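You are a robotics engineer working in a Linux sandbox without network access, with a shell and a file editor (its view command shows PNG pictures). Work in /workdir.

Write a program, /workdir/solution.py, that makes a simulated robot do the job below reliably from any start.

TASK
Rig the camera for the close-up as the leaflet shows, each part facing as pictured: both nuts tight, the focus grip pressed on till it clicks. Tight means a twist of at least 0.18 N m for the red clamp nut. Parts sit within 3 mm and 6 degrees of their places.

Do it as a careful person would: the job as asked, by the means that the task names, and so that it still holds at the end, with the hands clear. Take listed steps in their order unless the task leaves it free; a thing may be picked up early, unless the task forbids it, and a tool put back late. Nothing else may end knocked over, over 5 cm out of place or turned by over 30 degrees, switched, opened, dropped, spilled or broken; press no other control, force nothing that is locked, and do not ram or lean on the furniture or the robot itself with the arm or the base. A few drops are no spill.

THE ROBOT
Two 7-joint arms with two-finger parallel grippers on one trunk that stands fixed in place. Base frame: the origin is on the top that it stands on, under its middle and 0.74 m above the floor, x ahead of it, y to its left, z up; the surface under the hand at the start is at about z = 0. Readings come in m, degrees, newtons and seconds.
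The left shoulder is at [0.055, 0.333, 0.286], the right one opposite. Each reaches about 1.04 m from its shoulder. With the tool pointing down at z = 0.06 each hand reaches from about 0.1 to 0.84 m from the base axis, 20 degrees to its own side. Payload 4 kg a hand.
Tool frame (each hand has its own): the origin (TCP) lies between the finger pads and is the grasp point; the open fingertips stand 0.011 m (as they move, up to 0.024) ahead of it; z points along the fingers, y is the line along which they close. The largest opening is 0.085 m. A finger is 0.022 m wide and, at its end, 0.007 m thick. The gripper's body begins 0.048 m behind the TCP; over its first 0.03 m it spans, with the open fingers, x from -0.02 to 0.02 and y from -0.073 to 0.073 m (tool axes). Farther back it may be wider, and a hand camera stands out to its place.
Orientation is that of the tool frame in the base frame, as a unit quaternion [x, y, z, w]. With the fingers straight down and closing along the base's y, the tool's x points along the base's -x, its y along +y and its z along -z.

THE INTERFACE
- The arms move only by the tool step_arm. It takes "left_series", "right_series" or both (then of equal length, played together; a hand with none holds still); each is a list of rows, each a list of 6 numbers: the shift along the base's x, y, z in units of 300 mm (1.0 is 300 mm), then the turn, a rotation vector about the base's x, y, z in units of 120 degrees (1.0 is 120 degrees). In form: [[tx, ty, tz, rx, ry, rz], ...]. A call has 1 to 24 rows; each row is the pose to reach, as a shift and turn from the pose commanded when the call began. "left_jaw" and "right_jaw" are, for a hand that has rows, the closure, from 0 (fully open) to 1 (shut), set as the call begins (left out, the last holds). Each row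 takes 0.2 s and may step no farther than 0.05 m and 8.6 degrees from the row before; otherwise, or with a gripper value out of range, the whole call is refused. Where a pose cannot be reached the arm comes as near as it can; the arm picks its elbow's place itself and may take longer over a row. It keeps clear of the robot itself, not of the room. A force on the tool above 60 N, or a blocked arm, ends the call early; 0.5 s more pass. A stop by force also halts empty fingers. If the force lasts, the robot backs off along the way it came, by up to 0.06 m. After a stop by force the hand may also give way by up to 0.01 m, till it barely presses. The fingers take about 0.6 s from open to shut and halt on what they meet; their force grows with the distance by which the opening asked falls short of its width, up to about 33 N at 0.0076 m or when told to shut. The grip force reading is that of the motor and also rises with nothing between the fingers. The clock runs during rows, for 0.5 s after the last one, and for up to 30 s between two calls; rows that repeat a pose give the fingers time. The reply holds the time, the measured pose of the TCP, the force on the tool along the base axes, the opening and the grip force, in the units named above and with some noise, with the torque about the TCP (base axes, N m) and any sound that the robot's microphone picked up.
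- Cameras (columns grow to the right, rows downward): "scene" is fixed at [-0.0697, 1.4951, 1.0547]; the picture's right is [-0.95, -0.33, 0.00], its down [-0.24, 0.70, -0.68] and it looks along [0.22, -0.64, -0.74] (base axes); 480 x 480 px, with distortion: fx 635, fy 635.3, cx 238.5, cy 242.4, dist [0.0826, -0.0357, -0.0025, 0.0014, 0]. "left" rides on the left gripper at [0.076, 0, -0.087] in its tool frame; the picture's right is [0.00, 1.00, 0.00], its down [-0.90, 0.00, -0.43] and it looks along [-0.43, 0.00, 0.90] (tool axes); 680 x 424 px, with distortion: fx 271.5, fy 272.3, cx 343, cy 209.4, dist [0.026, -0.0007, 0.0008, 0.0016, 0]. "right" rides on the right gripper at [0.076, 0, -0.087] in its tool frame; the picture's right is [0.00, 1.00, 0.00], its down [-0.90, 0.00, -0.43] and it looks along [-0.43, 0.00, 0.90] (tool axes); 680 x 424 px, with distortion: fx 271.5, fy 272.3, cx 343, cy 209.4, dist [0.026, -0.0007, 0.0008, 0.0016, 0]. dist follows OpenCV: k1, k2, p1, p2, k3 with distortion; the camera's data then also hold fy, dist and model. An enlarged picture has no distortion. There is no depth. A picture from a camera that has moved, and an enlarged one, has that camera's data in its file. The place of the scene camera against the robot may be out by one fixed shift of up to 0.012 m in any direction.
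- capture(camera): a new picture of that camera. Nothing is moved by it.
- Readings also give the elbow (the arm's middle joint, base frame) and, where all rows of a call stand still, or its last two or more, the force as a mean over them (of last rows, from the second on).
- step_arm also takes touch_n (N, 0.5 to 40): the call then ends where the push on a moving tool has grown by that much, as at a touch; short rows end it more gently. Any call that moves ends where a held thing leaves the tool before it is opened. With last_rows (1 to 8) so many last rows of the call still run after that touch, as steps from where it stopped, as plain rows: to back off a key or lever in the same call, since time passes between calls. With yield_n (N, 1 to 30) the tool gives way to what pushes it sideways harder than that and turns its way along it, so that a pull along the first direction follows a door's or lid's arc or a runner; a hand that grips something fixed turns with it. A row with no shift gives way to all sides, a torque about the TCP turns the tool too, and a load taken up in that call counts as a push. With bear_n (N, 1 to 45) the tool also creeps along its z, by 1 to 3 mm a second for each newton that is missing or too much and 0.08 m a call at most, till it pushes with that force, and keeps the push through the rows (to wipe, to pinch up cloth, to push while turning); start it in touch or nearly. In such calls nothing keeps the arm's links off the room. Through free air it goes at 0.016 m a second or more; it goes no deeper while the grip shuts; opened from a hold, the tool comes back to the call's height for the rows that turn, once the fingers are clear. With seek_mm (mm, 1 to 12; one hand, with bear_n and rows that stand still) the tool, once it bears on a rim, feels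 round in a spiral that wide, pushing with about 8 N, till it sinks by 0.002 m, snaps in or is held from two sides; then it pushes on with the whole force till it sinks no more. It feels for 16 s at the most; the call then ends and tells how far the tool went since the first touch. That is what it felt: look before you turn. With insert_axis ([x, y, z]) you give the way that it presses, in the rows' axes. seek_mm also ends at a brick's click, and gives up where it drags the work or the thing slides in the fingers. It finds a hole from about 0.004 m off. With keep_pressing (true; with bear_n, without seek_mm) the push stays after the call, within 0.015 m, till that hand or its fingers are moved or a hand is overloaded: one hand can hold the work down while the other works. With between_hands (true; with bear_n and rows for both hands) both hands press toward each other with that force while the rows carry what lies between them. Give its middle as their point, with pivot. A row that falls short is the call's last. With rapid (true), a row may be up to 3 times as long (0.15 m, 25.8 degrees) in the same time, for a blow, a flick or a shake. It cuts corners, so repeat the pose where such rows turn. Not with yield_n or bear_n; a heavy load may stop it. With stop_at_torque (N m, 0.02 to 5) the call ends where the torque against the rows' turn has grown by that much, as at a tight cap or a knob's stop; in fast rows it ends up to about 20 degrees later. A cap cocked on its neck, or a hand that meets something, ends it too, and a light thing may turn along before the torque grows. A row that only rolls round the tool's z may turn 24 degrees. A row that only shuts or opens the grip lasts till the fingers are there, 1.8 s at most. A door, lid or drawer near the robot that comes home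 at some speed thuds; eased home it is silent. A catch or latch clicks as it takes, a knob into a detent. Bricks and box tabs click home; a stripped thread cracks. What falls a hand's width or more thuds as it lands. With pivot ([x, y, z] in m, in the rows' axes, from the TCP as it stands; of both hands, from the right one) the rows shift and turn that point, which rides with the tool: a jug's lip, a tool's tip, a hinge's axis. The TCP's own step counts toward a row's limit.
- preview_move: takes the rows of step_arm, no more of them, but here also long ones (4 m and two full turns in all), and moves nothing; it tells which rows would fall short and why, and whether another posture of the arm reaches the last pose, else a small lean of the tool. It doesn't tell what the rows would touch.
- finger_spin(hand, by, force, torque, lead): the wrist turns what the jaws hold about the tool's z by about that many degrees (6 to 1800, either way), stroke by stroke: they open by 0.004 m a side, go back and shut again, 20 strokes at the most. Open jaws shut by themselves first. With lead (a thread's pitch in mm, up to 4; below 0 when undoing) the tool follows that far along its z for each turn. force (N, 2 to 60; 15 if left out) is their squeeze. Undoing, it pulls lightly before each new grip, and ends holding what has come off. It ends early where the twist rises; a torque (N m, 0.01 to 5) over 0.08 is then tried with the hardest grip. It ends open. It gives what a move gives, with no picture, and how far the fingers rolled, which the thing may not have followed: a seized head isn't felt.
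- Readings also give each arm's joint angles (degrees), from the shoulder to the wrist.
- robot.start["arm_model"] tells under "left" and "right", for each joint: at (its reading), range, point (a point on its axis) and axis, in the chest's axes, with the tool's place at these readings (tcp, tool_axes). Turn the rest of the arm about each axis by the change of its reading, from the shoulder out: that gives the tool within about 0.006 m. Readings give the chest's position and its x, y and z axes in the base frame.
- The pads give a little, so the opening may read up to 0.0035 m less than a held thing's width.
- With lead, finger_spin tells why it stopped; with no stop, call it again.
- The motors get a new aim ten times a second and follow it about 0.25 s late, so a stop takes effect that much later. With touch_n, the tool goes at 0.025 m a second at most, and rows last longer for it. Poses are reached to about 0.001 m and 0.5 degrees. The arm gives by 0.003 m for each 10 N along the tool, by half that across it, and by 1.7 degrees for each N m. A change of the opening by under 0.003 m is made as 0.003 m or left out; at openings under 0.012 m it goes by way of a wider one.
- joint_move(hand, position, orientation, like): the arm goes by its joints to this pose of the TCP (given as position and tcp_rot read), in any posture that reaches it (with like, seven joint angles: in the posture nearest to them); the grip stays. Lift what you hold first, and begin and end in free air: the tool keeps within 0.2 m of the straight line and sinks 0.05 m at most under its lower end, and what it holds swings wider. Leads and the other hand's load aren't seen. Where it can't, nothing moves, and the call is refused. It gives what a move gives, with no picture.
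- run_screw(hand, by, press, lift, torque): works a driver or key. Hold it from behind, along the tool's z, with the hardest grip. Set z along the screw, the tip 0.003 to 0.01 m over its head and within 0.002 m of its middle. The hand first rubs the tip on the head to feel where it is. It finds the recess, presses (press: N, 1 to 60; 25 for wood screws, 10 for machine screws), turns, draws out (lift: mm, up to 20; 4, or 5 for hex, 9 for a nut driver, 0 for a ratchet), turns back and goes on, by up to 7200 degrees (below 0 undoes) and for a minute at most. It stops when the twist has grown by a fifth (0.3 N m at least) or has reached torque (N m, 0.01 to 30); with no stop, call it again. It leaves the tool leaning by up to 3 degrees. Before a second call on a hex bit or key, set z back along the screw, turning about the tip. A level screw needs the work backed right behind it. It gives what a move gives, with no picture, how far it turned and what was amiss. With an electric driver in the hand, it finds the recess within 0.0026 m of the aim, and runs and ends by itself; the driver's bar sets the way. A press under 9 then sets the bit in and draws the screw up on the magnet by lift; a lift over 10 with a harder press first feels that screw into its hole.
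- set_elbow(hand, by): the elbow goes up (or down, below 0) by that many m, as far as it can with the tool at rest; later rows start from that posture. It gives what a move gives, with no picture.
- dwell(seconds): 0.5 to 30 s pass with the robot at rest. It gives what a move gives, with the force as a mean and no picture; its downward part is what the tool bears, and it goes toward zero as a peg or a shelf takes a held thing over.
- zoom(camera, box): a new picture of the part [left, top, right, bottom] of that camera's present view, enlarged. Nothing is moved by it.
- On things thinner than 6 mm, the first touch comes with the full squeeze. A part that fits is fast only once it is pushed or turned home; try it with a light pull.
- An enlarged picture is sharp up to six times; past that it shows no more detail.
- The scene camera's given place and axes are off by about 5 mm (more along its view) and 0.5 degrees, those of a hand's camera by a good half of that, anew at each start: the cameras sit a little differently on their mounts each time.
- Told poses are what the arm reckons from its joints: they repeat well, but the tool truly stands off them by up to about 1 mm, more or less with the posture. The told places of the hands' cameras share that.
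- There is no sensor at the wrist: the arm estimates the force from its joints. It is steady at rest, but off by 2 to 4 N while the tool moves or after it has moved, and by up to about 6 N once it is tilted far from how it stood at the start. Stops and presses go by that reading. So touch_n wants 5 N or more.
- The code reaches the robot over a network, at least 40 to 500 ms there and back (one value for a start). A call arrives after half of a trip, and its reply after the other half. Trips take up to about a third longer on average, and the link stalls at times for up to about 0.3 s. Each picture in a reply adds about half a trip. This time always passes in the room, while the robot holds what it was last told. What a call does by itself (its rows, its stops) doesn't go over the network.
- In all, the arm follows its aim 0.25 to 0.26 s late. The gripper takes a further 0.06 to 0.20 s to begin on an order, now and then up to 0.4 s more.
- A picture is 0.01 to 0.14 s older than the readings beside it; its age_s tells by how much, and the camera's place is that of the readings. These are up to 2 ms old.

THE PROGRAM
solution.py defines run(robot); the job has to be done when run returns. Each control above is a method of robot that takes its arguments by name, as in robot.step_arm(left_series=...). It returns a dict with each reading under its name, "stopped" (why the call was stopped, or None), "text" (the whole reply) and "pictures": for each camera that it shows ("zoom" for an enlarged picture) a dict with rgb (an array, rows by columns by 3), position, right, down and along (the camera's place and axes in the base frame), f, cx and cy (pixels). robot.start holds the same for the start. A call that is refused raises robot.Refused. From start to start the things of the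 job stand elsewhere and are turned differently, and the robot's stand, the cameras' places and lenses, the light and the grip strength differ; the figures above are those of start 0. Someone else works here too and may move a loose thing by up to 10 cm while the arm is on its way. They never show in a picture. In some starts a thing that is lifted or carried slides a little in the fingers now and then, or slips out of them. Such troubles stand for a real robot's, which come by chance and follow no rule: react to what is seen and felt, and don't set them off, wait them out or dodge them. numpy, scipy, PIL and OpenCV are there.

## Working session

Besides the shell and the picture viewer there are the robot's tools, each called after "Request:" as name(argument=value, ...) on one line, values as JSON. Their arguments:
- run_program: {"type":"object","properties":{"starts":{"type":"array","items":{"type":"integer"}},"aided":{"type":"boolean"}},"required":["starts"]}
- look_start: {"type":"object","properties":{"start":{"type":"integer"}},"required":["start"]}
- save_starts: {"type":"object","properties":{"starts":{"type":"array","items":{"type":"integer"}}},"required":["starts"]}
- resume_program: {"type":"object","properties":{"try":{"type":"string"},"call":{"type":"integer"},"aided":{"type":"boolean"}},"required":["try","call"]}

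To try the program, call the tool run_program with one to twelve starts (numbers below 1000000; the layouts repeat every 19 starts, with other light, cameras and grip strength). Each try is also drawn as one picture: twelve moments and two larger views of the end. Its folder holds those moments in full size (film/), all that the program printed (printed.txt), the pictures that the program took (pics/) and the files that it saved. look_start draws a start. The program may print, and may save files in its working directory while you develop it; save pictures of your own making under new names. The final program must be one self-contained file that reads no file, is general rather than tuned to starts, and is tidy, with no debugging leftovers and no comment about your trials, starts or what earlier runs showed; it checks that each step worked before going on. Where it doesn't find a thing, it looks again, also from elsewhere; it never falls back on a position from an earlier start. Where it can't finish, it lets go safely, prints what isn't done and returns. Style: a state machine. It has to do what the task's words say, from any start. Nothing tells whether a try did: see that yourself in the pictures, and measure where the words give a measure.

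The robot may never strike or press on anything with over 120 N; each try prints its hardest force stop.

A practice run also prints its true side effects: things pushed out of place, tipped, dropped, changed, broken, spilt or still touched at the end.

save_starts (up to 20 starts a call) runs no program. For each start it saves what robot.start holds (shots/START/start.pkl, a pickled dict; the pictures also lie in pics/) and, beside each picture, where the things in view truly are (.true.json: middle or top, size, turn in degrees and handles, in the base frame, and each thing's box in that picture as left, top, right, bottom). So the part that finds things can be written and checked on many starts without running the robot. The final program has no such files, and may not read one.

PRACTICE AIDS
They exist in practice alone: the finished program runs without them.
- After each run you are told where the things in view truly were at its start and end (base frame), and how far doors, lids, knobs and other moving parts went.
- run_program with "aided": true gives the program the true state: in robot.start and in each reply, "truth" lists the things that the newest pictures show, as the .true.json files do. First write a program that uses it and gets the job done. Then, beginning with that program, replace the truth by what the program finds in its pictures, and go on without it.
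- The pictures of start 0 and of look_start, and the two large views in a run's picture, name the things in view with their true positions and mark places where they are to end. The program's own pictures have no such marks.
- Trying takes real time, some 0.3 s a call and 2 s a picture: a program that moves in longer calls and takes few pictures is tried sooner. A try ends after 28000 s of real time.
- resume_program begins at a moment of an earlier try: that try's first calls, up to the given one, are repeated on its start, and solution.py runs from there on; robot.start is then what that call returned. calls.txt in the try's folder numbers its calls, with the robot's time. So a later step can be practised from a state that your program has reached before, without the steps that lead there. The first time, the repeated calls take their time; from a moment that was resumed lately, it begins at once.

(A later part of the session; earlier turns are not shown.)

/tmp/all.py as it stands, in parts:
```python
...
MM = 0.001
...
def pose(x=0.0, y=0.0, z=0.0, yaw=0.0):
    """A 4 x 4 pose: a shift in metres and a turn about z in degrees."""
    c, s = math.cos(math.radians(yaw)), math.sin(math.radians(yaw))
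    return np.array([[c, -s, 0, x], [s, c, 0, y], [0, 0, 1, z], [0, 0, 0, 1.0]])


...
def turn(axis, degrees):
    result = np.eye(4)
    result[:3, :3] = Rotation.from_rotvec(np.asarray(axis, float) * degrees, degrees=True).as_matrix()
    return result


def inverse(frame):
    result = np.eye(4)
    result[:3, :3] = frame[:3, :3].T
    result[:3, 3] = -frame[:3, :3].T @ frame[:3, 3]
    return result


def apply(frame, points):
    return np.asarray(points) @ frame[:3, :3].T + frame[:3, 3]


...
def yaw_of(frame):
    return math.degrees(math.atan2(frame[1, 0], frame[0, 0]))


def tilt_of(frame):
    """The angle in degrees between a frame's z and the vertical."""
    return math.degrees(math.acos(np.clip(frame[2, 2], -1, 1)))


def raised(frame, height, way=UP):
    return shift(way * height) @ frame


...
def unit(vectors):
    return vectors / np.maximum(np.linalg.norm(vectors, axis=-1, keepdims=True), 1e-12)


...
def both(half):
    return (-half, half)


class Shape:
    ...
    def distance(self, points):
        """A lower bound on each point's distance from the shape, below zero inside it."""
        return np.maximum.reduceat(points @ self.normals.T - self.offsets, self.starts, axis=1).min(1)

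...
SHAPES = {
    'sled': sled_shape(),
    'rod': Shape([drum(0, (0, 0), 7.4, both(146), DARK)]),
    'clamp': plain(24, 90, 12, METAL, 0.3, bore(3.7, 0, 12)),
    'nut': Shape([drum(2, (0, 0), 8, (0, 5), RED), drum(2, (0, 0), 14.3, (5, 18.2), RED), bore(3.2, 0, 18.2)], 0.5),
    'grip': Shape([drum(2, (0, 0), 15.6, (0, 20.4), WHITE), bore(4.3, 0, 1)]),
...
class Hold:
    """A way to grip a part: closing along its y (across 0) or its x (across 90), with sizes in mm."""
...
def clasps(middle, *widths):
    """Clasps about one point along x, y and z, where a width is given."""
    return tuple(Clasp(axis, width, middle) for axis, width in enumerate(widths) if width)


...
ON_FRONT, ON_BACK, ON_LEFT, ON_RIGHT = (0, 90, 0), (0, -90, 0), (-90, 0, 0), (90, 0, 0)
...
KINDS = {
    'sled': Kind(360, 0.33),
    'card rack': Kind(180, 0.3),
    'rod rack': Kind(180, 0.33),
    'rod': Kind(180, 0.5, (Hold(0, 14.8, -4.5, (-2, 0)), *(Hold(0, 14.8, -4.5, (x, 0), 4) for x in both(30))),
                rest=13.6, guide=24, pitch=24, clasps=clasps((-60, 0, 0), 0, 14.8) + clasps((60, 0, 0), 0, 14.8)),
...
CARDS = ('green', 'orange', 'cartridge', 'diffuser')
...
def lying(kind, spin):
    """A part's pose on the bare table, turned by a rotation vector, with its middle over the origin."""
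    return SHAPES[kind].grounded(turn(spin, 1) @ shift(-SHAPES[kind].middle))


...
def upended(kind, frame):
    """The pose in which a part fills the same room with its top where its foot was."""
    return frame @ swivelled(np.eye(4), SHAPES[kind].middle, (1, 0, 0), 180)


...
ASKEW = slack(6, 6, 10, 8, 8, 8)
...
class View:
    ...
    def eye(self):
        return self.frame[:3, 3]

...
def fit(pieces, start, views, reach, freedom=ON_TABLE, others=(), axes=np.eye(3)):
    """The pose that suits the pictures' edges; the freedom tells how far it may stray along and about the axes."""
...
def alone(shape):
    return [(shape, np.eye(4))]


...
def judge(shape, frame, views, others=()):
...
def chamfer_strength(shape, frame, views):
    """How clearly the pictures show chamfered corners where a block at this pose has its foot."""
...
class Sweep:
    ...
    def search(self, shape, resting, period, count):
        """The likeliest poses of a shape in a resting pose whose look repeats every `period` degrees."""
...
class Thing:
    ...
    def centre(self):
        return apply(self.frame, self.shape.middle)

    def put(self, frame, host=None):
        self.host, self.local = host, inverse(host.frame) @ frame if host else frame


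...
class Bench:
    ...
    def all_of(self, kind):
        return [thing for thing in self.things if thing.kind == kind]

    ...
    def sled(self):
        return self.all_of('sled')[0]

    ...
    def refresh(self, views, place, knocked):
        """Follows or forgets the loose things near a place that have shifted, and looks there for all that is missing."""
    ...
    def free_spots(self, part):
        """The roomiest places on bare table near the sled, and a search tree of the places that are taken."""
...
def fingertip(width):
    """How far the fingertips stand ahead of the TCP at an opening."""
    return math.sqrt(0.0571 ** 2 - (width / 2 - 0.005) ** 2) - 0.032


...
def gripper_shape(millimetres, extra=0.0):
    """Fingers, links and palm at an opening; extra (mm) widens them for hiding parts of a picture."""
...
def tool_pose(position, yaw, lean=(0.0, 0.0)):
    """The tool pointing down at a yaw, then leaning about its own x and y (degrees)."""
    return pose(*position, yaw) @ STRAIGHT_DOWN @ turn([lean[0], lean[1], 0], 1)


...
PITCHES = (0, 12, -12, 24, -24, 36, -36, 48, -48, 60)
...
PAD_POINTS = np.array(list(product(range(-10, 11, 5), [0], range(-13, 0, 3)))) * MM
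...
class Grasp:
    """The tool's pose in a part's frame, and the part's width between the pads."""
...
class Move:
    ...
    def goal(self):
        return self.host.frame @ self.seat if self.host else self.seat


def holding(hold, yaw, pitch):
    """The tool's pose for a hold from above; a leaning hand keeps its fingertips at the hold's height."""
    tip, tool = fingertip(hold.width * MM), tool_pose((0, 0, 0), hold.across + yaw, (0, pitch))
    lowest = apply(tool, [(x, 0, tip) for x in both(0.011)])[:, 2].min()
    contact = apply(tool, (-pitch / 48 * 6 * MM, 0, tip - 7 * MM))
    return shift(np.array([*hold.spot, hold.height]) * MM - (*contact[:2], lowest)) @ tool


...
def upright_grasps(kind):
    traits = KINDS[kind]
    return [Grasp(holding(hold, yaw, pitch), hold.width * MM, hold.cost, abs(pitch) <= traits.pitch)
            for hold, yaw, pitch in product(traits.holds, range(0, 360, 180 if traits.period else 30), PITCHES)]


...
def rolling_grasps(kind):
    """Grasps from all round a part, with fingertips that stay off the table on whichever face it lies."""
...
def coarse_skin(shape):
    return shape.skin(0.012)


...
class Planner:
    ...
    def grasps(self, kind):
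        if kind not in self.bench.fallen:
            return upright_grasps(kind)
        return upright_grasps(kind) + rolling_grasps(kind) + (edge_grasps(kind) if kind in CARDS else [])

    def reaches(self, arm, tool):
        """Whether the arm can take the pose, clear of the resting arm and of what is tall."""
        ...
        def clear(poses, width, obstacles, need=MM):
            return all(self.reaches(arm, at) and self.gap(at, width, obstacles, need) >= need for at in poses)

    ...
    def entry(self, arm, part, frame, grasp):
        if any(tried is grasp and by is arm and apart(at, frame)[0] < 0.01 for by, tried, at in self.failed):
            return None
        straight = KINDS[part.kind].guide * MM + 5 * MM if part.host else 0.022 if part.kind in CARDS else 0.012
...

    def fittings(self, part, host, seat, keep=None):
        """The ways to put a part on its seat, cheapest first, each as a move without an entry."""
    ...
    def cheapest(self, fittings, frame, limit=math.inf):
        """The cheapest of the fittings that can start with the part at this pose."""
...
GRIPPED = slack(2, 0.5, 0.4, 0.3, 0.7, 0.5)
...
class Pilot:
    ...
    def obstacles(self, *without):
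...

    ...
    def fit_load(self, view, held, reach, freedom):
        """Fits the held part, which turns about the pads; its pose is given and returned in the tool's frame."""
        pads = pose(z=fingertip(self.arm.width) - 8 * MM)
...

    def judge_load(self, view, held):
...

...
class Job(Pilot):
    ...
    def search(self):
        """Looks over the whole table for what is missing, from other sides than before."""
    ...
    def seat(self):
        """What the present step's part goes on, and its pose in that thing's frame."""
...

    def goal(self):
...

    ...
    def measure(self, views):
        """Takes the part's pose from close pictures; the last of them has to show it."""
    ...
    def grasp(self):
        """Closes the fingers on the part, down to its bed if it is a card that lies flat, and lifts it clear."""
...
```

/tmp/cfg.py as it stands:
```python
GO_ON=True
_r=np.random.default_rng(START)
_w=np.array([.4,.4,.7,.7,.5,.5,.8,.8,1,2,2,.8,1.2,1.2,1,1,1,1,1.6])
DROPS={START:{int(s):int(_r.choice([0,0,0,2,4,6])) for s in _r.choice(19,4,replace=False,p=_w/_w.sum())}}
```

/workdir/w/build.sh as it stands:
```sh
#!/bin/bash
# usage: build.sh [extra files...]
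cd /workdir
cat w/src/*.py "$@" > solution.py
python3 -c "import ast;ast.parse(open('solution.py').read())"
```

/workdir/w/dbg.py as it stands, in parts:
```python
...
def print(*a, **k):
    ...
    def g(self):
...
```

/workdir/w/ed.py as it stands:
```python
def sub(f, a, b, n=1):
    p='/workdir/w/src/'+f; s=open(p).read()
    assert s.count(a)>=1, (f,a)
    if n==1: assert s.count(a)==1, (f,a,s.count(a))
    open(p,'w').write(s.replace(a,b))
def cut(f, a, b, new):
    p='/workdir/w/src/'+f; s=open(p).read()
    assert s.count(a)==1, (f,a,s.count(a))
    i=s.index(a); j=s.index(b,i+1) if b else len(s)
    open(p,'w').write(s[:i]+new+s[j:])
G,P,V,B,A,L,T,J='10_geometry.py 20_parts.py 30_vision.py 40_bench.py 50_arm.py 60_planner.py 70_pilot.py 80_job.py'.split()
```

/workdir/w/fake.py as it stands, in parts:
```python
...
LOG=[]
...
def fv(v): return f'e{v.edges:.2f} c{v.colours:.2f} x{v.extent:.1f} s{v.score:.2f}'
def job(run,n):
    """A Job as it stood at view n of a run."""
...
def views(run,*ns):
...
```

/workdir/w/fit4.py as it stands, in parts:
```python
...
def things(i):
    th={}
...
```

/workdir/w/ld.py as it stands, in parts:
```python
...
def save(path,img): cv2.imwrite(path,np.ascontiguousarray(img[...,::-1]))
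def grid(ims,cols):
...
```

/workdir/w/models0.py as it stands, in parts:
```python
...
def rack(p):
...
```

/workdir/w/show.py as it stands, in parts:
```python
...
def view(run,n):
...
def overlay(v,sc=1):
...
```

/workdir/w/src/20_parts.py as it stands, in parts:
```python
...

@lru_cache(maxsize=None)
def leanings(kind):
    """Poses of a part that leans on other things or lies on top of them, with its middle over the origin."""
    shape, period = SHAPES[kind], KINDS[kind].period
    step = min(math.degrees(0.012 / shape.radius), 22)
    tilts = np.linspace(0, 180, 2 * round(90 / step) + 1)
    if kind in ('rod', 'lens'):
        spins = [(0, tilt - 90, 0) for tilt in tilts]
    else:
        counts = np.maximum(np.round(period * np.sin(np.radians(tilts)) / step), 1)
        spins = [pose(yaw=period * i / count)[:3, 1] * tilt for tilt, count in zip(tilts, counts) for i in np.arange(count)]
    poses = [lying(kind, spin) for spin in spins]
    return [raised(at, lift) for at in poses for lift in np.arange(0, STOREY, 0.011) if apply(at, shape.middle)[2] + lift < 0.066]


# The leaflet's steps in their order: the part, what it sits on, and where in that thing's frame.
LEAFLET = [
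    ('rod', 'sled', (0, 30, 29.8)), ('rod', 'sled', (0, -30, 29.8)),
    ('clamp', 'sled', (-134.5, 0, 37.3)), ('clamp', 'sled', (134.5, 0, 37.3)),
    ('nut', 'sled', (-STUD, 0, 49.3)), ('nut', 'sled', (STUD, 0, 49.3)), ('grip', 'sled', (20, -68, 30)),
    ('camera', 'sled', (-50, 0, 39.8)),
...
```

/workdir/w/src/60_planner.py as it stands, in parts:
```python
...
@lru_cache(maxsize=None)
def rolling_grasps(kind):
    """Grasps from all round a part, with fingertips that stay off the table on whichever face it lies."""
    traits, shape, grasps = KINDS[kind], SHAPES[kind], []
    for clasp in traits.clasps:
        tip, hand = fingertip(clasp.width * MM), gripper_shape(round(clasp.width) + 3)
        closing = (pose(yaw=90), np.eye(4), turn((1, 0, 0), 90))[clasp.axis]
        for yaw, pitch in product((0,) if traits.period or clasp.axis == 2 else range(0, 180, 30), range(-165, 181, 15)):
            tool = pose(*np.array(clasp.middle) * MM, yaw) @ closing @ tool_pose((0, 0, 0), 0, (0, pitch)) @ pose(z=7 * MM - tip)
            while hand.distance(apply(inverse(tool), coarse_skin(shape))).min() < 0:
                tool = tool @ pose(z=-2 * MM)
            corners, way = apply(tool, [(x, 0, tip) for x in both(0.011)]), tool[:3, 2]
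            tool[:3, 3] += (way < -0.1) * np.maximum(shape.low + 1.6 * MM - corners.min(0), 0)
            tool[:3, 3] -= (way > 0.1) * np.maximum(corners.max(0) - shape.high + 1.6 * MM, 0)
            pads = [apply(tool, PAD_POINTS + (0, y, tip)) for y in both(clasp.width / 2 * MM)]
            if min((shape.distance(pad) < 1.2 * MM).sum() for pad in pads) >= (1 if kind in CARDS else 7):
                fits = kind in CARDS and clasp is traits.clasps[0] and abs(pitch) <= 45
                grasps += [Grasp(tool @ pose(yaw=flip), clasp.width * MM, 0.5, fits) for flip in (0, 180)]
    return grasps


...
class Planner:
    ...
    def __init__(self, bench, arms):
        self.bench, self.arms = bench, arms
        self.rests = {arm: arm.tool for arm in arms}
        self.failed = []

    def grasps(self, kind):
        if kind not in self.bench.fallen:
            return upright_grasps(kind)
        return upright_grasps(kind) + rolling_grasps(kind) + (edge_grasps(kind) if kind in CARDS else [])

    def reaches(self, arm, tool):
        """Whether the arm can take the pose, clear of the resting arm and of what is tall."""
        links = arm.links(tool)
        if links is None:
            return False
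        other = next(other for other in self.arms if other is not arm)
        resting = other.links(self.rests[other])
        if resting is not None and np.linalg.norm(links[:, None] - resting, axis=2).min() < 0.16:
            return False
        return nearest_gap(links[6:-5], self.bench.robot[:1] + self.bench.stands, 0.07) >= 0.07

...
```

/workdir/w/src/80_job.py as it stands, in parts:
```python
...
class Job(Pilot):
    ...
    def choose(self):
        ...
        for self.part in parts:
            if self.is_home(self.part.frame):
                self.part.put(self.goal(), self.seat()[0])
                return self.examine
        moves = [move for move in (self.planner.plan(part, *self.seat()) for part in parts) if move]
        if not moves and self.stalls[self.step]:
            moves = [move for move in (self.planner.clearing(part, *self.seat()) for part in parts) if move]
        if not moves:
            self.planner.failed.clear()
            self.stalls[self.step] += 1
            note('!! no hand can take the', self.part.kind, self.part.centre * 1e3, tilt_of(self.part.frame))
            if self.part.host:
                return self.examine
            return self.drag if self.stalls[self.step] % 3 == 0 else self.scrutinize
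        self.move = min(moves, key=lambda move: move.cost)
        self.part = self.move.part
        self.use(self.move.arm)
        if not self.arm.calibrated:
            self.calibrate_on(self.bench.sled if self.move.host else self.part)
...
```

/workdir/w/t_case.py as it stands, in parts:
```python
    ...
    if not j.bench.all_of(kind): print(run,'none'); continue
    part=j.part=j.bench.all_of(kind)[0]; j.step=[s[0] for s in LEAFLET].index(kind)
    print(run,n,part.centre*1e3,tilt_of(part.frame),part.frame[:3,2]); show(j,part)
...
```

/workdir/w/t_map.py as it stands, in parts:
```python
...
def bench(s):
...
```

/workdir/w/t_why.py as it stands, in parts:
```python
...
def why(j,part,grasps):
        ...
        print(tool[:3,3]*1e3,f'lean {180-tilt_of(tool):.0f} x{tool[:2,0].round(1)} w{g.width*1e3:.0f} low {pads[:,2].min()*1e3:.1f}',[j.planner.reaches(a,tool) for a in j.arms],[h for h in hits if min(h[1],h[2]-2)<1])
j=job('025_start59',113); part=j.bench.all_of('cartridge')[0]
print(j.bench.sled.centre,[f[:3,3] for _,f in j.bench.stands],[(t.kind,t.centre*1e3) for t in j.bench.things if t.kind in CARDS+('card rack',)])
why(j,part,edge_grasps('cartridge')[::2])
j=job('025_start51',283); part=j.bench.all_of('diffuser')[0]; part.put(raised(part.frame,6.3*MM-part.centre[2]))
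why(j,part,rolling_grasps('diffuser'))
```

View /workdir/w/a.png

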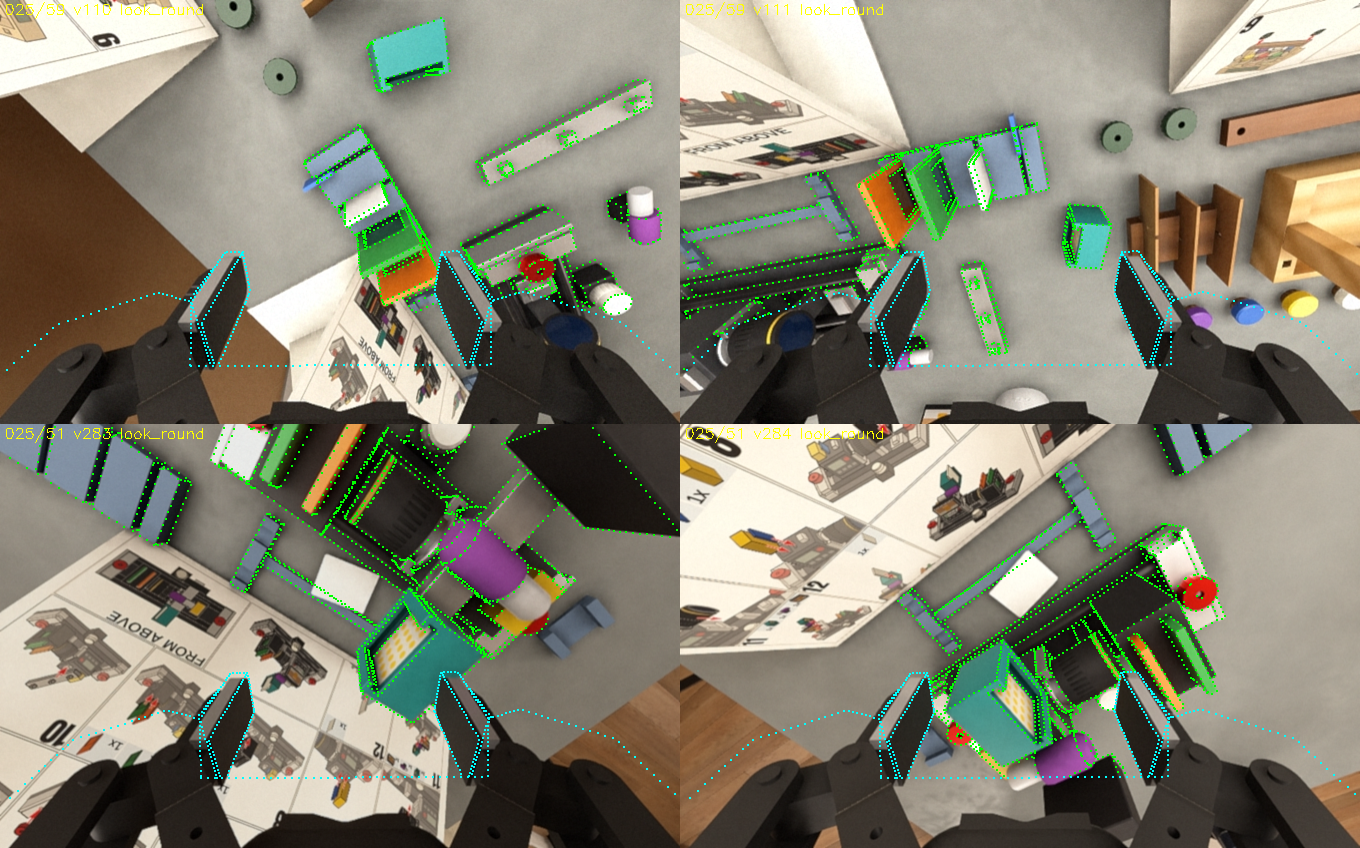

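```bash
cd /workdir; cat > /tmp/t.py <<'E'
exec(open('/workdir/w/t_why.py').read().split("j=job(")[0])
j=job('025_start59',113); part=j.bench.all_of('cartridge')[0]; j.step=9; P=j.planner
print([(a.side[0],i,round(e.cost,1)) for a in j.arms for i,g in enumerate(P.grasps('cartridge')) for e in [P.entry(a,part,part.frame,g)] if e])
F=P.fittings(part,*j.seat()); print(len(F),sorted({(m.arm.side[0],round(180-tilt_of(m.goal@m.grasp.tool)),round(m.grasp.width*1e3),round(m.cost,1)) for m in F}))
spots,taken=j.bench.free_spots(part); print(np.array(spots).round(2).tolist())
for spot in spots[:3]:
  print([ (lambda m: round(m.cost,1) if m else None)(P.cheapest(F,pose(*spot,0,yaw)@lying('cartridge',ON_LEFT))) for yaw in range(0,360,45)])
j=job('025_start51',283); j.bench.refresh(views('025_start51',280,281,282),np.array([.45,.05,0]),True); part=j.bench.all_of('diffuser')[0]; part.put(raised(part.frame,6.3*MM-part.centre[2]))
why(j,part,rolling_grasps('diffuser'))
E
python3 /tmp/t.py | sed 's/np.float64//g' | cut -c1-900
```

```text
[('l', 184, (4.3)), ('l', 185, (1.7)), ('l', 186, (1.6)), ('l', 187, (5.1)), ('l', 189, (5.6)), ('l', 195, (3.6)), ('l', 196, (1.7)), ('l', 197, (0.8)), ('l', 199, (4.1)), ('l', 201, (4.5)), ('l', 206, (1.5)), ('l', 207, (1.8)), ('l', 208, (1.4)), ('l', 209, (2.2)), ('l', 211, (2.7)), ('l', 217, (0.8)), ('l', 218, (1.6)), ('l', 219, (0.9)), ('l', 221, (1.2)), ('l', 223, (1.7)), ('l', 228, (4.4)), ('l', 229, (1.1)), ('l', 230, (4.5)), ('l', 231, (1.5)), ('l', 233, (2.1)), ('l', 239, (3.6)), ('l', 240, (4.3)), ('l', 241, (0.2)), ('l', 243, (0.5)), ('l', 245, (1.1)), ('r', 186, (0.7)), ('r', 188, (1.4)), ('r', 196, (1.0)), ('r', 208, (0.5)), ('r', 210, (1.1)), ('r', 218, (0.7)), ('r', 230, (3.7)), ('r', 240, (3.7))]
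72 [('l', 0, 4, (0.0)), ('l', 0, 4, (1.5)), ('l', 0, 24, (0.5)), ('l', 0, 24, (2.0)), ('l', 0, 24, (6.0)), ('l', 0, 24, (7.5)), ('l', 12, 4, (0.6)), ('l', 12, 4, (2.1)), ('l', 12, 24, (6.1)), ('l', 12, 24, (7.6)), ('l', 15, 24, (0.7)), ('l', 15, 24, (2.2)), ('l', 24, 4, (1.0)), ('l', 24, 4, (1.1)), ('l', 24, 4, (2.5)), ('l', 24, 4, (2.6)), ('l', 24, 24, (6.4)), ('l', 24, 24, (7.9)), ('l', 30, 24, (1.2)), ('l', 30, 24, (1.3)), ('l', 30, 24, (2.7)), ('l', 30, 24, (2.8)), ('l', 36, 4, (1.3)), ('l', 36, 4, (1.5)), ('l', 36, 4, (2.8)), ('l', 36, 4, (3.0)), ('l', 36, 24, (6.9)), ('l', 36, 24, (7.0)), ('l', 36, 24, (7.1)), ('l', 36, 24, (8.4)), ('l', 36, 24, (8.5)), ('l', 36, 24, (8.6)), ('l', 45, 24, (2.1)), ('l', 45, 24, (2.3)), ('l', 45, 24, (3.6)), ('l', 45, 24, (3.8))]
[[0.06, 0.72], [0.12, 0.7], [0.11, 0.76], [0.06, 0.66], [0.06, 0.79], [0.15, 0.65], [0.15, 0.81], [0.17, 0.73], [0.2, 0.68], [0.1, 0.84], [0.17, 0.59], [0.09, 0.61], [0.2, 0.85], [0.23, 0.74], [0.23, 0.63], [0.46, 0.83]]
[None, None, None, None, None, None, None, None]
[None, None, None, None, None, None, None, None]
[None, None, None, None, None, None, None, None]
[453.946  22.497  28.549] lean 20 x[ 0.2 -0.9] w44 low 0.5 [True, True] [('sled', (0.0), (7.5)), ('rod', (8.7), (1.9)), ('green', 10.0, (0.2)), ('orange', 10.0, (-2.8)), ('lens', 10.0, (0.1)), ('hood', (8.2), (-22.6))]
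[453.946  22.497  28.549] lean 20 x[-0.2  0.9] w44 low 0.5 [True, True] [('sled', (0.0), (8.2)), ('rod', (8.7), (0.8)), ('green', 10.0, (-2.0)), ('orange', 10.0, (-2.8)), ('lens', 10.0, (-1.1)), ('hood', (8.2), (-23.4)), ('floodlight', 10.0, (-11.7)), ('bar', 10.0, (-6.1))]
[453.336  26.585  26.716] lean 8 x[ 0.2 -1. ] w44 low 0.4 [True, True] [('sled', (-1.1), (4.3)), ('rod', (4.3), (2.9)), ('orange', 10.0, (-2.3)), ('lens', 10.0, (-8.8)), ('hood', (8.3), (-16.7)), ('floodlight', 10.0, (0.9)), ('bar', 10.0, (2.0))]
[453.336  26.585  26.716] lean 8 x[-0.2  1. ] w44 low 0.4 [True, True] [('sled', (-1.1), (4.5)), ('rod', (4.3), (2.7)), ('orange', 10.0, (-2.9)), ('lens', 10.0, (-8.5)), ('hood', (8.3), (-18.4)), ('floodlight', 10.0, (-13.3)), ('microphone', 10.0, (-5.6)), ('bar', 10.0, (-1.3))]
[450.467  38.36   29.462] lean 14 x[ 0.2 -1. ] w44 low 2.0 [True, True] [('sled', (-2.7), (4.5)), ('rod', (0.9), (0.3)), ('lens', 10.0, (-18.2)), ('floodlight', 10.0, (-12.8)), ('bar', 10.0, (-3.6))]
[450.467  38.36   29.462] lean 14 x[-0.2  1. ] w44 low 2.0 [True, True] [('sled', (-2.7), (4.6)), ('rod', (0.9), (0.7)), ('camera', 10.0, (0.4)), ('lens', 10.0, (-18.3)), ('battery', 10.0, (-1.4)), ('floodlight', 10.0, (-7.7)), ('microphone', 10.0, (-8.3)), ('bar', 10.0, (-5.6))]
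[448.771  46.098  29.908] lean 20 x[ 0.2 -0.9] w44 low 1.9 [True, True] [('sled', (-4.1), (5.5)), ('rod', (4.9), (0.8)), ('orange', 10.0, (-1.0)), ('lens', 10.0, (-12.3)), ('hood', 10.0, (-16.5)), ('floodlight', 10.0, (-0.9)), ('bar', 10.0, (2.8))]
[448.771  46.098  29.908] lean 20 x[-0.2  0.9] w44 low 1.9 [True, True] [('sled', (-4.1), (4.5)), ('rod', (4.9), (0.2)), ('orange', 10.0, (-2.4)), ('lens', 10.0, (-11.1)), ('hood', 10.0, (-18.8)), ('floodlight', 10.0, (-11.5)), ('microphone', 10.0, (2.6)), ('bar', 10.0, (-5.3))]
[448.161  50.186  28.076] lean 8 x[ 0.2 -1. ] w44 low 1.8 [True, True] [('sled', (-4.2), (4.2)), ('rod', (1.3), (1.5)), ('lens', 10.0, (-18.8)), ('floodlight', 10.0, (-12.5)), ('bar', 10.0, (-4.8))]
[448.161  50.186  28.076] lean 8 x[-0.2  1. ] w44 low 1.8 [True, True] [('sled', (-4.2), (4.3)), ('rod', (1.3), (1.3)), ('camera', 10.0, (1.2)), ('lens', 10.0, (-17.2)), ('floodlight', 10.0, (-12.4)), ('microphone', 10.0, (-8.2)), ('bar', 10.0, (-6.1))]
[447.053  53.928  30.359] lean 14 x[ 0.2 -1. ] w44 low 2.9 [True, True] [('sled', (-4.1), (6.4)), ('rod', (-1.6), (-0.1)), ('camera', (8.6), (-3.9)), ('lens', 10.0, (-17.9)), ('floodlight', 10.0, (-3.3)), ('bar', 10.0, (-6.9))]
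[447.053  53.928  30.359] lean 14 x[-0.2  1. ] w44 low 2.9 [True, True] [('sled', (-4.1), (4.8)), ('rod', (-1.6), (-1.1)), ('camera', (8.6), (-1.8)), ('lens', 10.0, (-17.1)), ('battery', 10.0, (2.9)), ('floodlight', 10.0, (-2.3)), ('microphone', 10.0, (-4.6)), ('bar', 10.0, (-6.3))]
[454.173  51.472  28.643] lean 22 x[0.9 0.2] w60 low 5.6 [True, True] [('floodlight', 10.0, (-0.7)), ('stand', 10.0, (-19.4))]
[454.173  51.472  28.643] lean 22 x[-0.9 -0.2] w60 low 5.6 [True, True] [('floodlight', 10.0, (-2.1))]
[451.374  50.922  27.529] lean 8 x[1.  0.2] w60 low 6.1 [True, True] [('floodlight', 10.0, (-7.1)), ('bar', 10.0, (-6.0))]
[451.374  50.922  27.529] lean 8 x[-1.  -0.2] w60 low 6.1 [True, True] [('floodlight', 10.0, (-8.3)), ('microphone', 10.0, (1.8)), ('bar', 10.0, (-2.6))]
[448.541  50.45   24.935] lean 8 x[1.  0.2] w60 low 3.4 [True, True] [('lens', 10.0, (-1.7)), ('floodlight', 10.0, (-6.5)), ('bar', 10.0, (-6.7))]
[448.541  50.45   24.935] lean 8 x[-1.  -0.2] w60 low 3.4 [True, True] [('lens', 10.0, (-18.6)), ('hood', 10.0, (0.3)), ('floodlight', 10.0, (-5.6)), ('microphone', 10.0, (-1.0)), ('bar', 10.0, (-6.8))]
[445.183  49.614  26.671] lean 23 x[0.9 0.2] w60 low 3.6 [True, True] [('orange', 10.0, (-1.0)), ('camera', 10.0, (-14.9)), ('lens', 10.0, (-18.8)), ('hood', 10.0, (-6.9)), ('floodlight', 10.0, (-9.4)), ('microphone', 10.0, (-4.0)), ('bar', 10.0, (-6.3))]
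[445.183  49.614  26.671] lean 23 x[-0.9 -0.2] w60 low 3.6 [True, True] [('green', 10.0, (1.7)), ('orange', 10.0, (0.6)), ('camera', 10.0, (-14.2)), ('lens', 10.0, (-15.4)), ('hood', 10.0, (-5.0)), ('floodlight', 10.0, (-1.6)), ('microphone', 10.0, (-1.7)), ('monitor', 10.0, (-5.1)), ('bar', 10.0, (-5.5))]
```

```bash
cd /workdir; cat > /tmp/e.py <<'E'
exec(open('/workdir/w/ed.py').read())
cut(L,"@lru_cache(maxsize=None)\ndef edge_grasps","@lru_cache(maxsize=None)\ndef rolling_grasps",'''@lru_cache(maxsize=None)
def edge_grasps(kind):
    """Grasps by the faces of a card that stands on a long edge; some are shallow enough for one in its rack."""
    (thickness, width, length), grasps = (SHAPES[kind].high - SHAPES[kind].low) / MM, []
    holds = [Hold(90, thickness, height, (0, along), cost) for along in (0, *both(length / 2 - 1))
             for height, cost in ((width - 15, 0.5), (width - 6.3, 1.5))]
    for hold, spin, yaw, pitch in product(holds, (ON_LEFT, ON_RIGHT), (0, 180), (*PITCHES, -60)):
        tool = inverse(lying(kind, spin)) @ holding(hold, yaw, pitch)
        if pad_contact(SHAPES[kind], tool, thickness * MM) >= 2:
            grasps.append(Grasp(tool, thickness * MM, hold.cost, tilt_of(tool) > 135))
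    return grasps


def pad_contact(shape, tool, width):
    """How many of its points the worse pad has on the part."""
    pads = [apply(tool, PAD_POINTS + (0, y, fingertip(width))) for y in both(width / 2)]
    return min((shape.distance(pad) < 1.2 * MM).sum() for pad in pads)


''')
cut(L,"def rolling_grasps","@lru_cache(maxsize=None)\ndef coarse_skin",'''def rolling_grasps(kind, aside=0.0):
    """Grasps from all round a part, with fingertips that stay off the table on whichever face it lies."""
    traits, shape, grasps = KINDS[kind], SHAPES[kind], []
    for clasp in traits.clasps:
        width, hand = clasp.width * MM, gripper_shape(round(clasp.width) + 3)
        tip, closing = fingertip(width), (pose(yaw=90), np.eye(4), turn((1, 0, 0), 90))[clasp.axis]
        for yaw, pitch in product((0,) if traits.period or clasp.axis == 2 else range(0, 180, 30), range(-165, 181, 15)):
            tool = pose(*np.array(clasp.middle) * MM, yaw) @ closing @ tool_pose((0, 0, 0), 0, (0, pitch))
            tool = tool @ pose(aside, 0, 7 * MM - tip)
            while hand.distance(apply(inverse(tool), coarse_skin(shape))).min() < 0:
                tool = tool @ pose(z=-2 * MM)
            corners, way = apply(tool, [(x, 0, tip) for x in both(0.011)]), tool[:3, 2]
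            tool[:3, 3] += (way < -0.1) * np.maximum(shape.low + 1.6 * MM - corners.min(0), 0)
            tool[:3, 3] -= (way > 0.1) * np.maximum(corners.max(0) - shape.high + 1.6 * MM, 0)
            if pad_contact(shape, tool, width) >= (1 if kind in CARDS else 7):
                fits = kind in CARDS and clasp is traits.clasps[0] and abs(pitch) <= 45 and not aside
                grasps += [Grasp(tool @ pose(yaw=flip), width, 2.5 if aside else 0.5, fits) for flip in (0, 180)]
    return grasps


''')
cut(L,"    def grasps(self, kind):","    def reaches(self",'''    def grasps(self, kind):
        """The usual grasps, more for a kind that has fallen, and off-centre ones for a kind that is hard to get at."""
        grasps = upright_grasps(kind)
        if kind in self.bench.fallen | self.awkward:
            grasps = grasps + rolling_grasps(kind) + (edge_grasps(kind) if kind in CARDS else [])
        if kind in self.awkward:
            grasps = grasps + rolling_grasps(kind, -0.011) + rolling_grasps(kind, 0.011)
        return grasps

''')
sub(L,"        self.failed = []\n","        self.failed, self.awkward = [], set()\n")
sub(J,"            self.planner.failed.clear()\n","            self.planner.failed.clear()\n            self.planner.awkward.add(self.part.kind)\n")
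E
python3 /tmp/e.py; w/build.sh w/dbg.py /tmp/cfg.py; sed -i "s/part=j.part=j.bench.all_of(kind)\[0\];/part=j.part=j.bench.all_of(kind)[0]; j.planner.awkward={kind} if kind=='diffuser' else set();/" w/t_case.py; python3 w/t_case.py
```

```text
025_start56 293 [443.364 329.775  24.82 ] 92.2606032490442 [-0.999  0.001 -0.039]
    l2/0 w4 c8.0 > l54/36 w4 c3.2 26s
025_start59 113 [512.738 241.039  16.427] 92.32671430208289 [ 0.999  0.003 -0.041]
    l15/12 w4 c7.9 > l48/42 w4 c3.9 10s
    l15/12 w4 c7.9 > l48/42 w4 c3.9 11s
025_start59 119 [515.16  240.749  15.641] 87.13812093035752 [-0.998  0.037  0.05 ]
    l4/0 w4 c7.9 > l48/42 w4 c4.2 11s
    l4/0 w4 c7.7 > l48/42 w4 c3.9 10s
025_start57 176 [417.231 345.126  11.971] 89.96137662291173 [1.    0.016 0.001]
    l12/12 w4 c7.3 > l48/42 w4 c5.4 14s
    l12/12 w4 c7.6 > l60/30 w4 c4.2 11s
025_start51 283 [450.804  51.992   5.835] 93.21847791061923 [ 0.213 -0.975 -0.056]
    NONE 3s
    NONE 3s
```

```bash
cd /workdir; cat > /tmp/t.py <<'E'
exec(open('/workdir/w/t_why.py').read().split("j=job(")[0])
j=job('025_start51',283); j.bench.refresh(views('025_start51',280,281,282),np.array([.45,.05,0]),True); part=j.bench.all_of('diffuser')[0]
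print(part.frame, j.bench.sled.centre, yaw_of(j.bench.sled.frame), [(t.kind,t.centre) for t in j.bench.things if t.kind in ('floodlight','rod rack')])
why(j,part,[g for g in rolling_grasps('diffuser',.011)+rolling_grasps('diffuser',-.011) if g.width>.05])
E
python3 /tmp/t.py | sed 's/np.float64//g' | cut -c1-250
```

```text
[[-0.12  -0.97   0.214  0.444]
 [-0.083 -0.205 -0.975  0.081]
 [ 0.989 -0.134 -0.056  0.007]
 [ 0.     0.     0.     1.   ]] [0.353 0.06  0.032] -89.7859711023908 [('rod rack', array([0.476, 0.06 , 0.006])), ('floodlight', array([0.43 , 0.084, 0.15 ]))]
[463.408  53.424  29.413] lean 22 x[0.9 0.2] w60 low 6.4 [True, True] [('floodlight', 10.0, (0.8)), ('stand', 10.0, (-27.1))]
[463.408  53.424  29.413] lean 22 x[-0.9 -0.2] w60 low 6.4 [True, True] [('floodlight', 10.0, (1.0))]
[461.675  53.099  28.447] lean 8 x[1.  0.2] w60 low 7.0 [True, True] [('floodlight', 10.0, (-5.4)), ('bar', 10.0, (-4.1)), ('stand', 10.0, (-3.1))]
[461.675  53.099  28.447] lean 8 x[-1.  -0.2] w60 low 7.0 [True, True] [('floodlight', 10.0, (-7.4)), ('bar', 10.0, (-3.5))]
[459.205  52.704  25.903] lean 8 x[1.  0.2] w60 low 4.4 [True, True] [('floodlight', 10.0, (-7.6)), ('bar', 10.0, (-6.3))]
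[459.205  52.704  25.903] lean 8 x[-1.  -0.2] w60 low 4.4 [True, True] [('lens', 10.0, (-18.9)), ('hood', 10.0, (2.5)), ('floodlight', 10.0, (-7.3)), ('microphone', 10.0, (-5.1)), ('bar', 10.0, (-6.9))]
[452.904  51.246  27.23 ] lean 23 x[0.9 0.2] w60 low 4.2 [True, True] [('orange', 10.0, (0.3)), ('camera', 10.0, (-9.8)), ('lens', 10.0, (-18.7)), ('hood', 10.0, (-1.9)), ('floodlight', 10.0, (-9.6)), ('microphone', 10.0, (-1.6)), ('bar', 10.0, (-6.8
[452.904  51.246  27.23 ] lean 23 x[-0.9 -0.2] w60 low 4.2 [True, True] [('green', 10.0, (0.9)), ('orange', 10.0, (2.0)), ('camera', 10.0, (-6.5)), ('lens', 10.0, (-13.6)), ('hood', 10.0, (-1.7)), ('floodlight', 10.0, (-2.0)), ('microphone', 10.0, (-
[447.024  49.961  27.14 ] lean 22 x[0.9 0.2] w60 low 4.1 [True, True] [('floodlight', 10.0, (-0.2)), ('bar', 10.0, (2.6)), ('stand', 10.0, (-13.9))]
[447.024  49.961  27.14 ] lean 22 x[-0.9 -0.2] w60 low 4.1 [True, True] [('floodlight', 10.0, (-6.7)), ('bar', 10.0, (1.9))]
[443.654  49.291  25.947] lean 8 x[1.  0.2] w60 low 4.5 [True, True] [('floodlight', 10.0, (-8.2)), ('bar', 10.0, (-6.5))]
[443.654  49.291  25.947] lean 8 x[-1.  -0.2] w60 low 4.5 [True, True] [('lens', 10.0, (1.7)), ('floodlight', 10.0, (-8.9)), ('microphone', 10.0, (1.0)), ('bar', 10.0, (-4.5))]
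[437.876  48.197  22.945] lean 8 x[1.  0.2] w60 low 1.4 [True, True] [('sled', (-0.8), 10.0), ('camera', 10.0, (-5.4)), ('lens', 10.0, (-7.8)), ('floodlight', 10.0, (-10.9)), ('bar', 10.0, (-6.7))]
[437.876  48.197  22.945] lean 8 x[-1.  -0.2] w60 low 1.4 [True, True] [('sled', (-0.8), 10.0), ('green', 10.0, (0.9)), ('camera', 10.0, (-2.7)), ('lens', 10.0, (-19.0)), ('hood', 10.0, (-1.9)), ('floodlight', 10.0, (-3.2)), ('microphone', 10.0, (-5.
[434.882  47.437  24.731] lean 23 x[0.9 0.2] w60 low 1.7 [True, True] [('sled', (-0.3), (6.1)), ('rod', (4.7), (-1.6)), ('green', 10.0, (0.0)), ('orange', 10.0, (-2.7)), ('camera', 10.0, (-22.4)), ('lens', 10.0, (-13.3)), ('hood', 10.0, (-15.3)), ('f
[434.882  47.437  24.731] lean 23 x[-0.9 -0.2] w60 low 1.7 [True, True] [('sled', (-0.3), (7.7)), ('rod', (4.7), (0.4)), ('grip', 10.0, (1.6)), ('green', 10.0, (-1.0)), ('orange', 10.0, (-2.5)), ('camera', 10.0, (-19.4)), ('lens', 10.0, (-16.5)), ('h
```

```bash
cd /workdir; cat > /tmp/t.py <<'E'
exec(open('/workdir/w/fake.py').read())
import glob
def cast(run,vs):
    side=vs[0].d['side']; c=np.median([unit(v.grey) for v in (view(run,n) for n in range(1,40,2)) if v.d['side']==side],0)
    for v in vs: v.grey=c*np.linalg.norm(v.grey)
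    return vs
for run,ns in (('025_start57',(141,142)),('025_start55',(144,145)),('025_start55',(227,228)),('025_start57',(216,217)),('025_start57',(129,130)),('025_start50',(237,238))):
    j=job(run,ns[-1]); LOG.clear(); t=time.time()
    try: j.measure(cast(run,views(run,*ns)))
    except Setback as s: print(s)
    print(run,ns,j.part.kind,[fv(a) if isinstance(a,Verdict) else np.round(a,2) for a in LOG[-1][1:]],f'{time.time()-t:.0f}s')
# in-hand bias
for f in sorted(glob.glob('runs/025_*/notes.txt'))[:8]:
    run=f.split('/')[1]; cur=None; out=[]
    for l in open(f):
        m=re.search(r'== t=\d+ step (\d+) (\w+) (\w+) l0/0',l)
        if '==' in l: cur=m and m.group(2)
        m=re.search(r'v(\d+) in hand \[e(\S+) .*?\] \[([^\]]*)\]',l)
        if m and cur in ('cartridge','battery','diffuser'):
            j=job(run,int(m.group(1))); v=j.v; h0=inverse(v.tool)@j.part.frame
            h=j.fit_load(v,h0,3*MM,GRIPPED); out.append(f"{cur[:4]} {m.group(3).split()[0]}>{(h-h0)[0,3]*1e3:.1f} e{m.group(2)}>{j.judge_load(v,h).edges:.2f}")
    print(run,*out,sep=' | ')
E
sed -i '1a import re' /tmp/t.py; python3 /tmp/t.py | sed 's/np.float64//g;s/array//g' | cut -c1-250
```

```text
the cartridge is not where it was
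025_start57 (141, 142) cartridge ['e0.47 c0.71 x0.7 s0.32', 'e0.50 c0.78 x0.4 s0.33', ([  0.01, 173.67]), ([493.82, 338.81,  11.96]), (90.0)] 4s
025_start55 (144, 145) battery ['e0.62 c0.87 x2.0 s0.53', 'e0.48 c0.73 x1.0 s0.36', ([0.  , 0.26]), ([414.82, 390.49,  10.8 ]), (89.98)] 6s
025_start55 (227, 228) floodlight ['e0.88 c0.91 x2.0 s0.78', 'e0.93 c0.90 x1.0 s0.78', ([0.  , 0.09]), ([ 548.35, -227.3 ,   -0.11]), (0.01)] 18s
025_start57 (216, 217) orange ['e0.84 c0.90 x1.7 s0.74', 'e0.86 c0.98 x0.8 s0.76', ([  0.01, 179.66]), ([482.41, 475.81,   4.2 ]), (5.86)] 17s
025_start57 (129, 130) cartridge ['e0.95 c0.97 x1.8 s0.88', 'e0.97 c1.00 x1.0 s0.88', ([0.  , 2.66]), ([484.87, 339.72,   4.19]), (0.0)] 0s
025_start50 (237, 238) diffuser ['e0.84 c0.46 x1.9 s0.50', 'e0.94 c0.16 x1.0 s0.35', ([0.  , 0.73]), ([ 484.75, -119.79,    4.19]), (0.02)] 0s
025_start49 | cart -0.8>-0.2 e0.86>0.94 | cart -0.>-2.1 e0.96>0.65 | batt -0.8>0.2 e0.98>0.98 | diff -0.5>0.1 e0.98>0.98 | diff 0.2>0.0 e0.93>0.92
025_start50 | cart -1.5>-0.2 e0.95>0.93 | batt -0.4>0.2 e0.99>1.00 | diff -0.7>0.2 e0.94>0.95
025_start51 | cart -2.>-0.5 e0.90>0.87 | batt -1.4>0.2 e0.95>0.97 | diff -1.4>-0.0 e0.97>0.97
025_start52 | cart -1.4>-1.1 e0.94>0.94 | batt -0.3>0.1 e0.96>0.97 | batt 0.2>0.0 e0.97>0.99 | batt -0.3>0.5 e0.89>0.91 | diff -0.6>-0.0 e0.96>0.97
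025_start53 | cart -2.4>-0.1 e0.90>0.92 | cart -0.2>1.0 e0.85>0.96 | batt -2.1>-0.5 e0.99>0.99 | diff -1.3>0.1 e0.97>0.96
025_start54 | cart -1.>0.0 e0.90>0.93 | batt -0.>-0.2 e0.99>1.00 | batt -0.4>0.4 e0.98>0.99 | diff -0.6>0.2 e0.96>0.96
025_start55 | cart -1.1>0.1 e0.96>0.97 | batt -1.5>-0.1 e0.98>0.99
025_start56 | cart -0.5>0.5 e0.93>0.96 | batt -0.7>0.1 e0.96>0.97 | batt 0.1>-0.1 e0.98>0.99 | batt 0.2>0.7 e0.99>0.99 | diff -1.2>-0.3 e0.97>0.98 | diff -0.7>0.1 e0.97>0.97
```

```bash
cd /workdir; cat > /tmp/t.py <<'E'
exec(open('/workdir/w/fake.py').read())
def ov(j,vs,frame):
    out=[]
    for v in vs:
        i=j.bench.things.index(j.part); v.solids=[(t.shape,frame if t is j.part else t.frame) for t in j.bench.things]; v.d['part']=i; out.append(overlay(v))
    return out
ims=[]
j=job('025_start55',145); vs=views('025_start55',144,145); j.measure(vs); ims+=ov(j,vs,j.part.frame)
o=j.obstacles(j.part)
for fr in (j.part.frame,upended('battery',j.part.frame)):
    f=fit(alone(j.part.shape),fr,vs,3*MM,ASKEW,o); print(fv(judge(j.part.shape,f,vs,o)),judge(j.part.shape,f,vs,o).evidence,f[:3,3],chamfer_strength(j.part.shape,f,vs))
j=job('025_start57',142); vs=views('025_start57',141,142); o=j.obstacles(j.part)
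j0=job('025_start57',131); f0=j0.part.frame
for fr in [f0@turn((0,1,0),a) for a in (-5,0,5)]:
    f=fit(alone(j.part.shape),fr,vs,8*MM,ASKEW,o); print(fv(judge(j.part.shape,f,vs,o)),f[:3,3],tilt_of(f))
ims+=ov(j,vs,f)
save('/workdir/w/a.png',grid(ims,2))
E
python3 /tmp/t.py
```

```text
e0.68 c0.87 x2.0 s0.59 0.21526203115435263 [0.415 0.39  0.012] 0.27763804986971413
e0.59 c0.85 x2.0 s0.50 0.16865799758009448 [0.372 0.42  0.012] 0.3028669574756168
e0.81 c0.72 x1.3 s0.61 [ 0.484  0.341 -0.007] 3.5687354366462767
e0.89 c0.83 x1.8 s0.74 [0.484 0.34  0.007] 4.39085932669882
e0.89 c0.83 x1.8 s0.74 [0.484 0.34  0.007] 4.373640926448795
```

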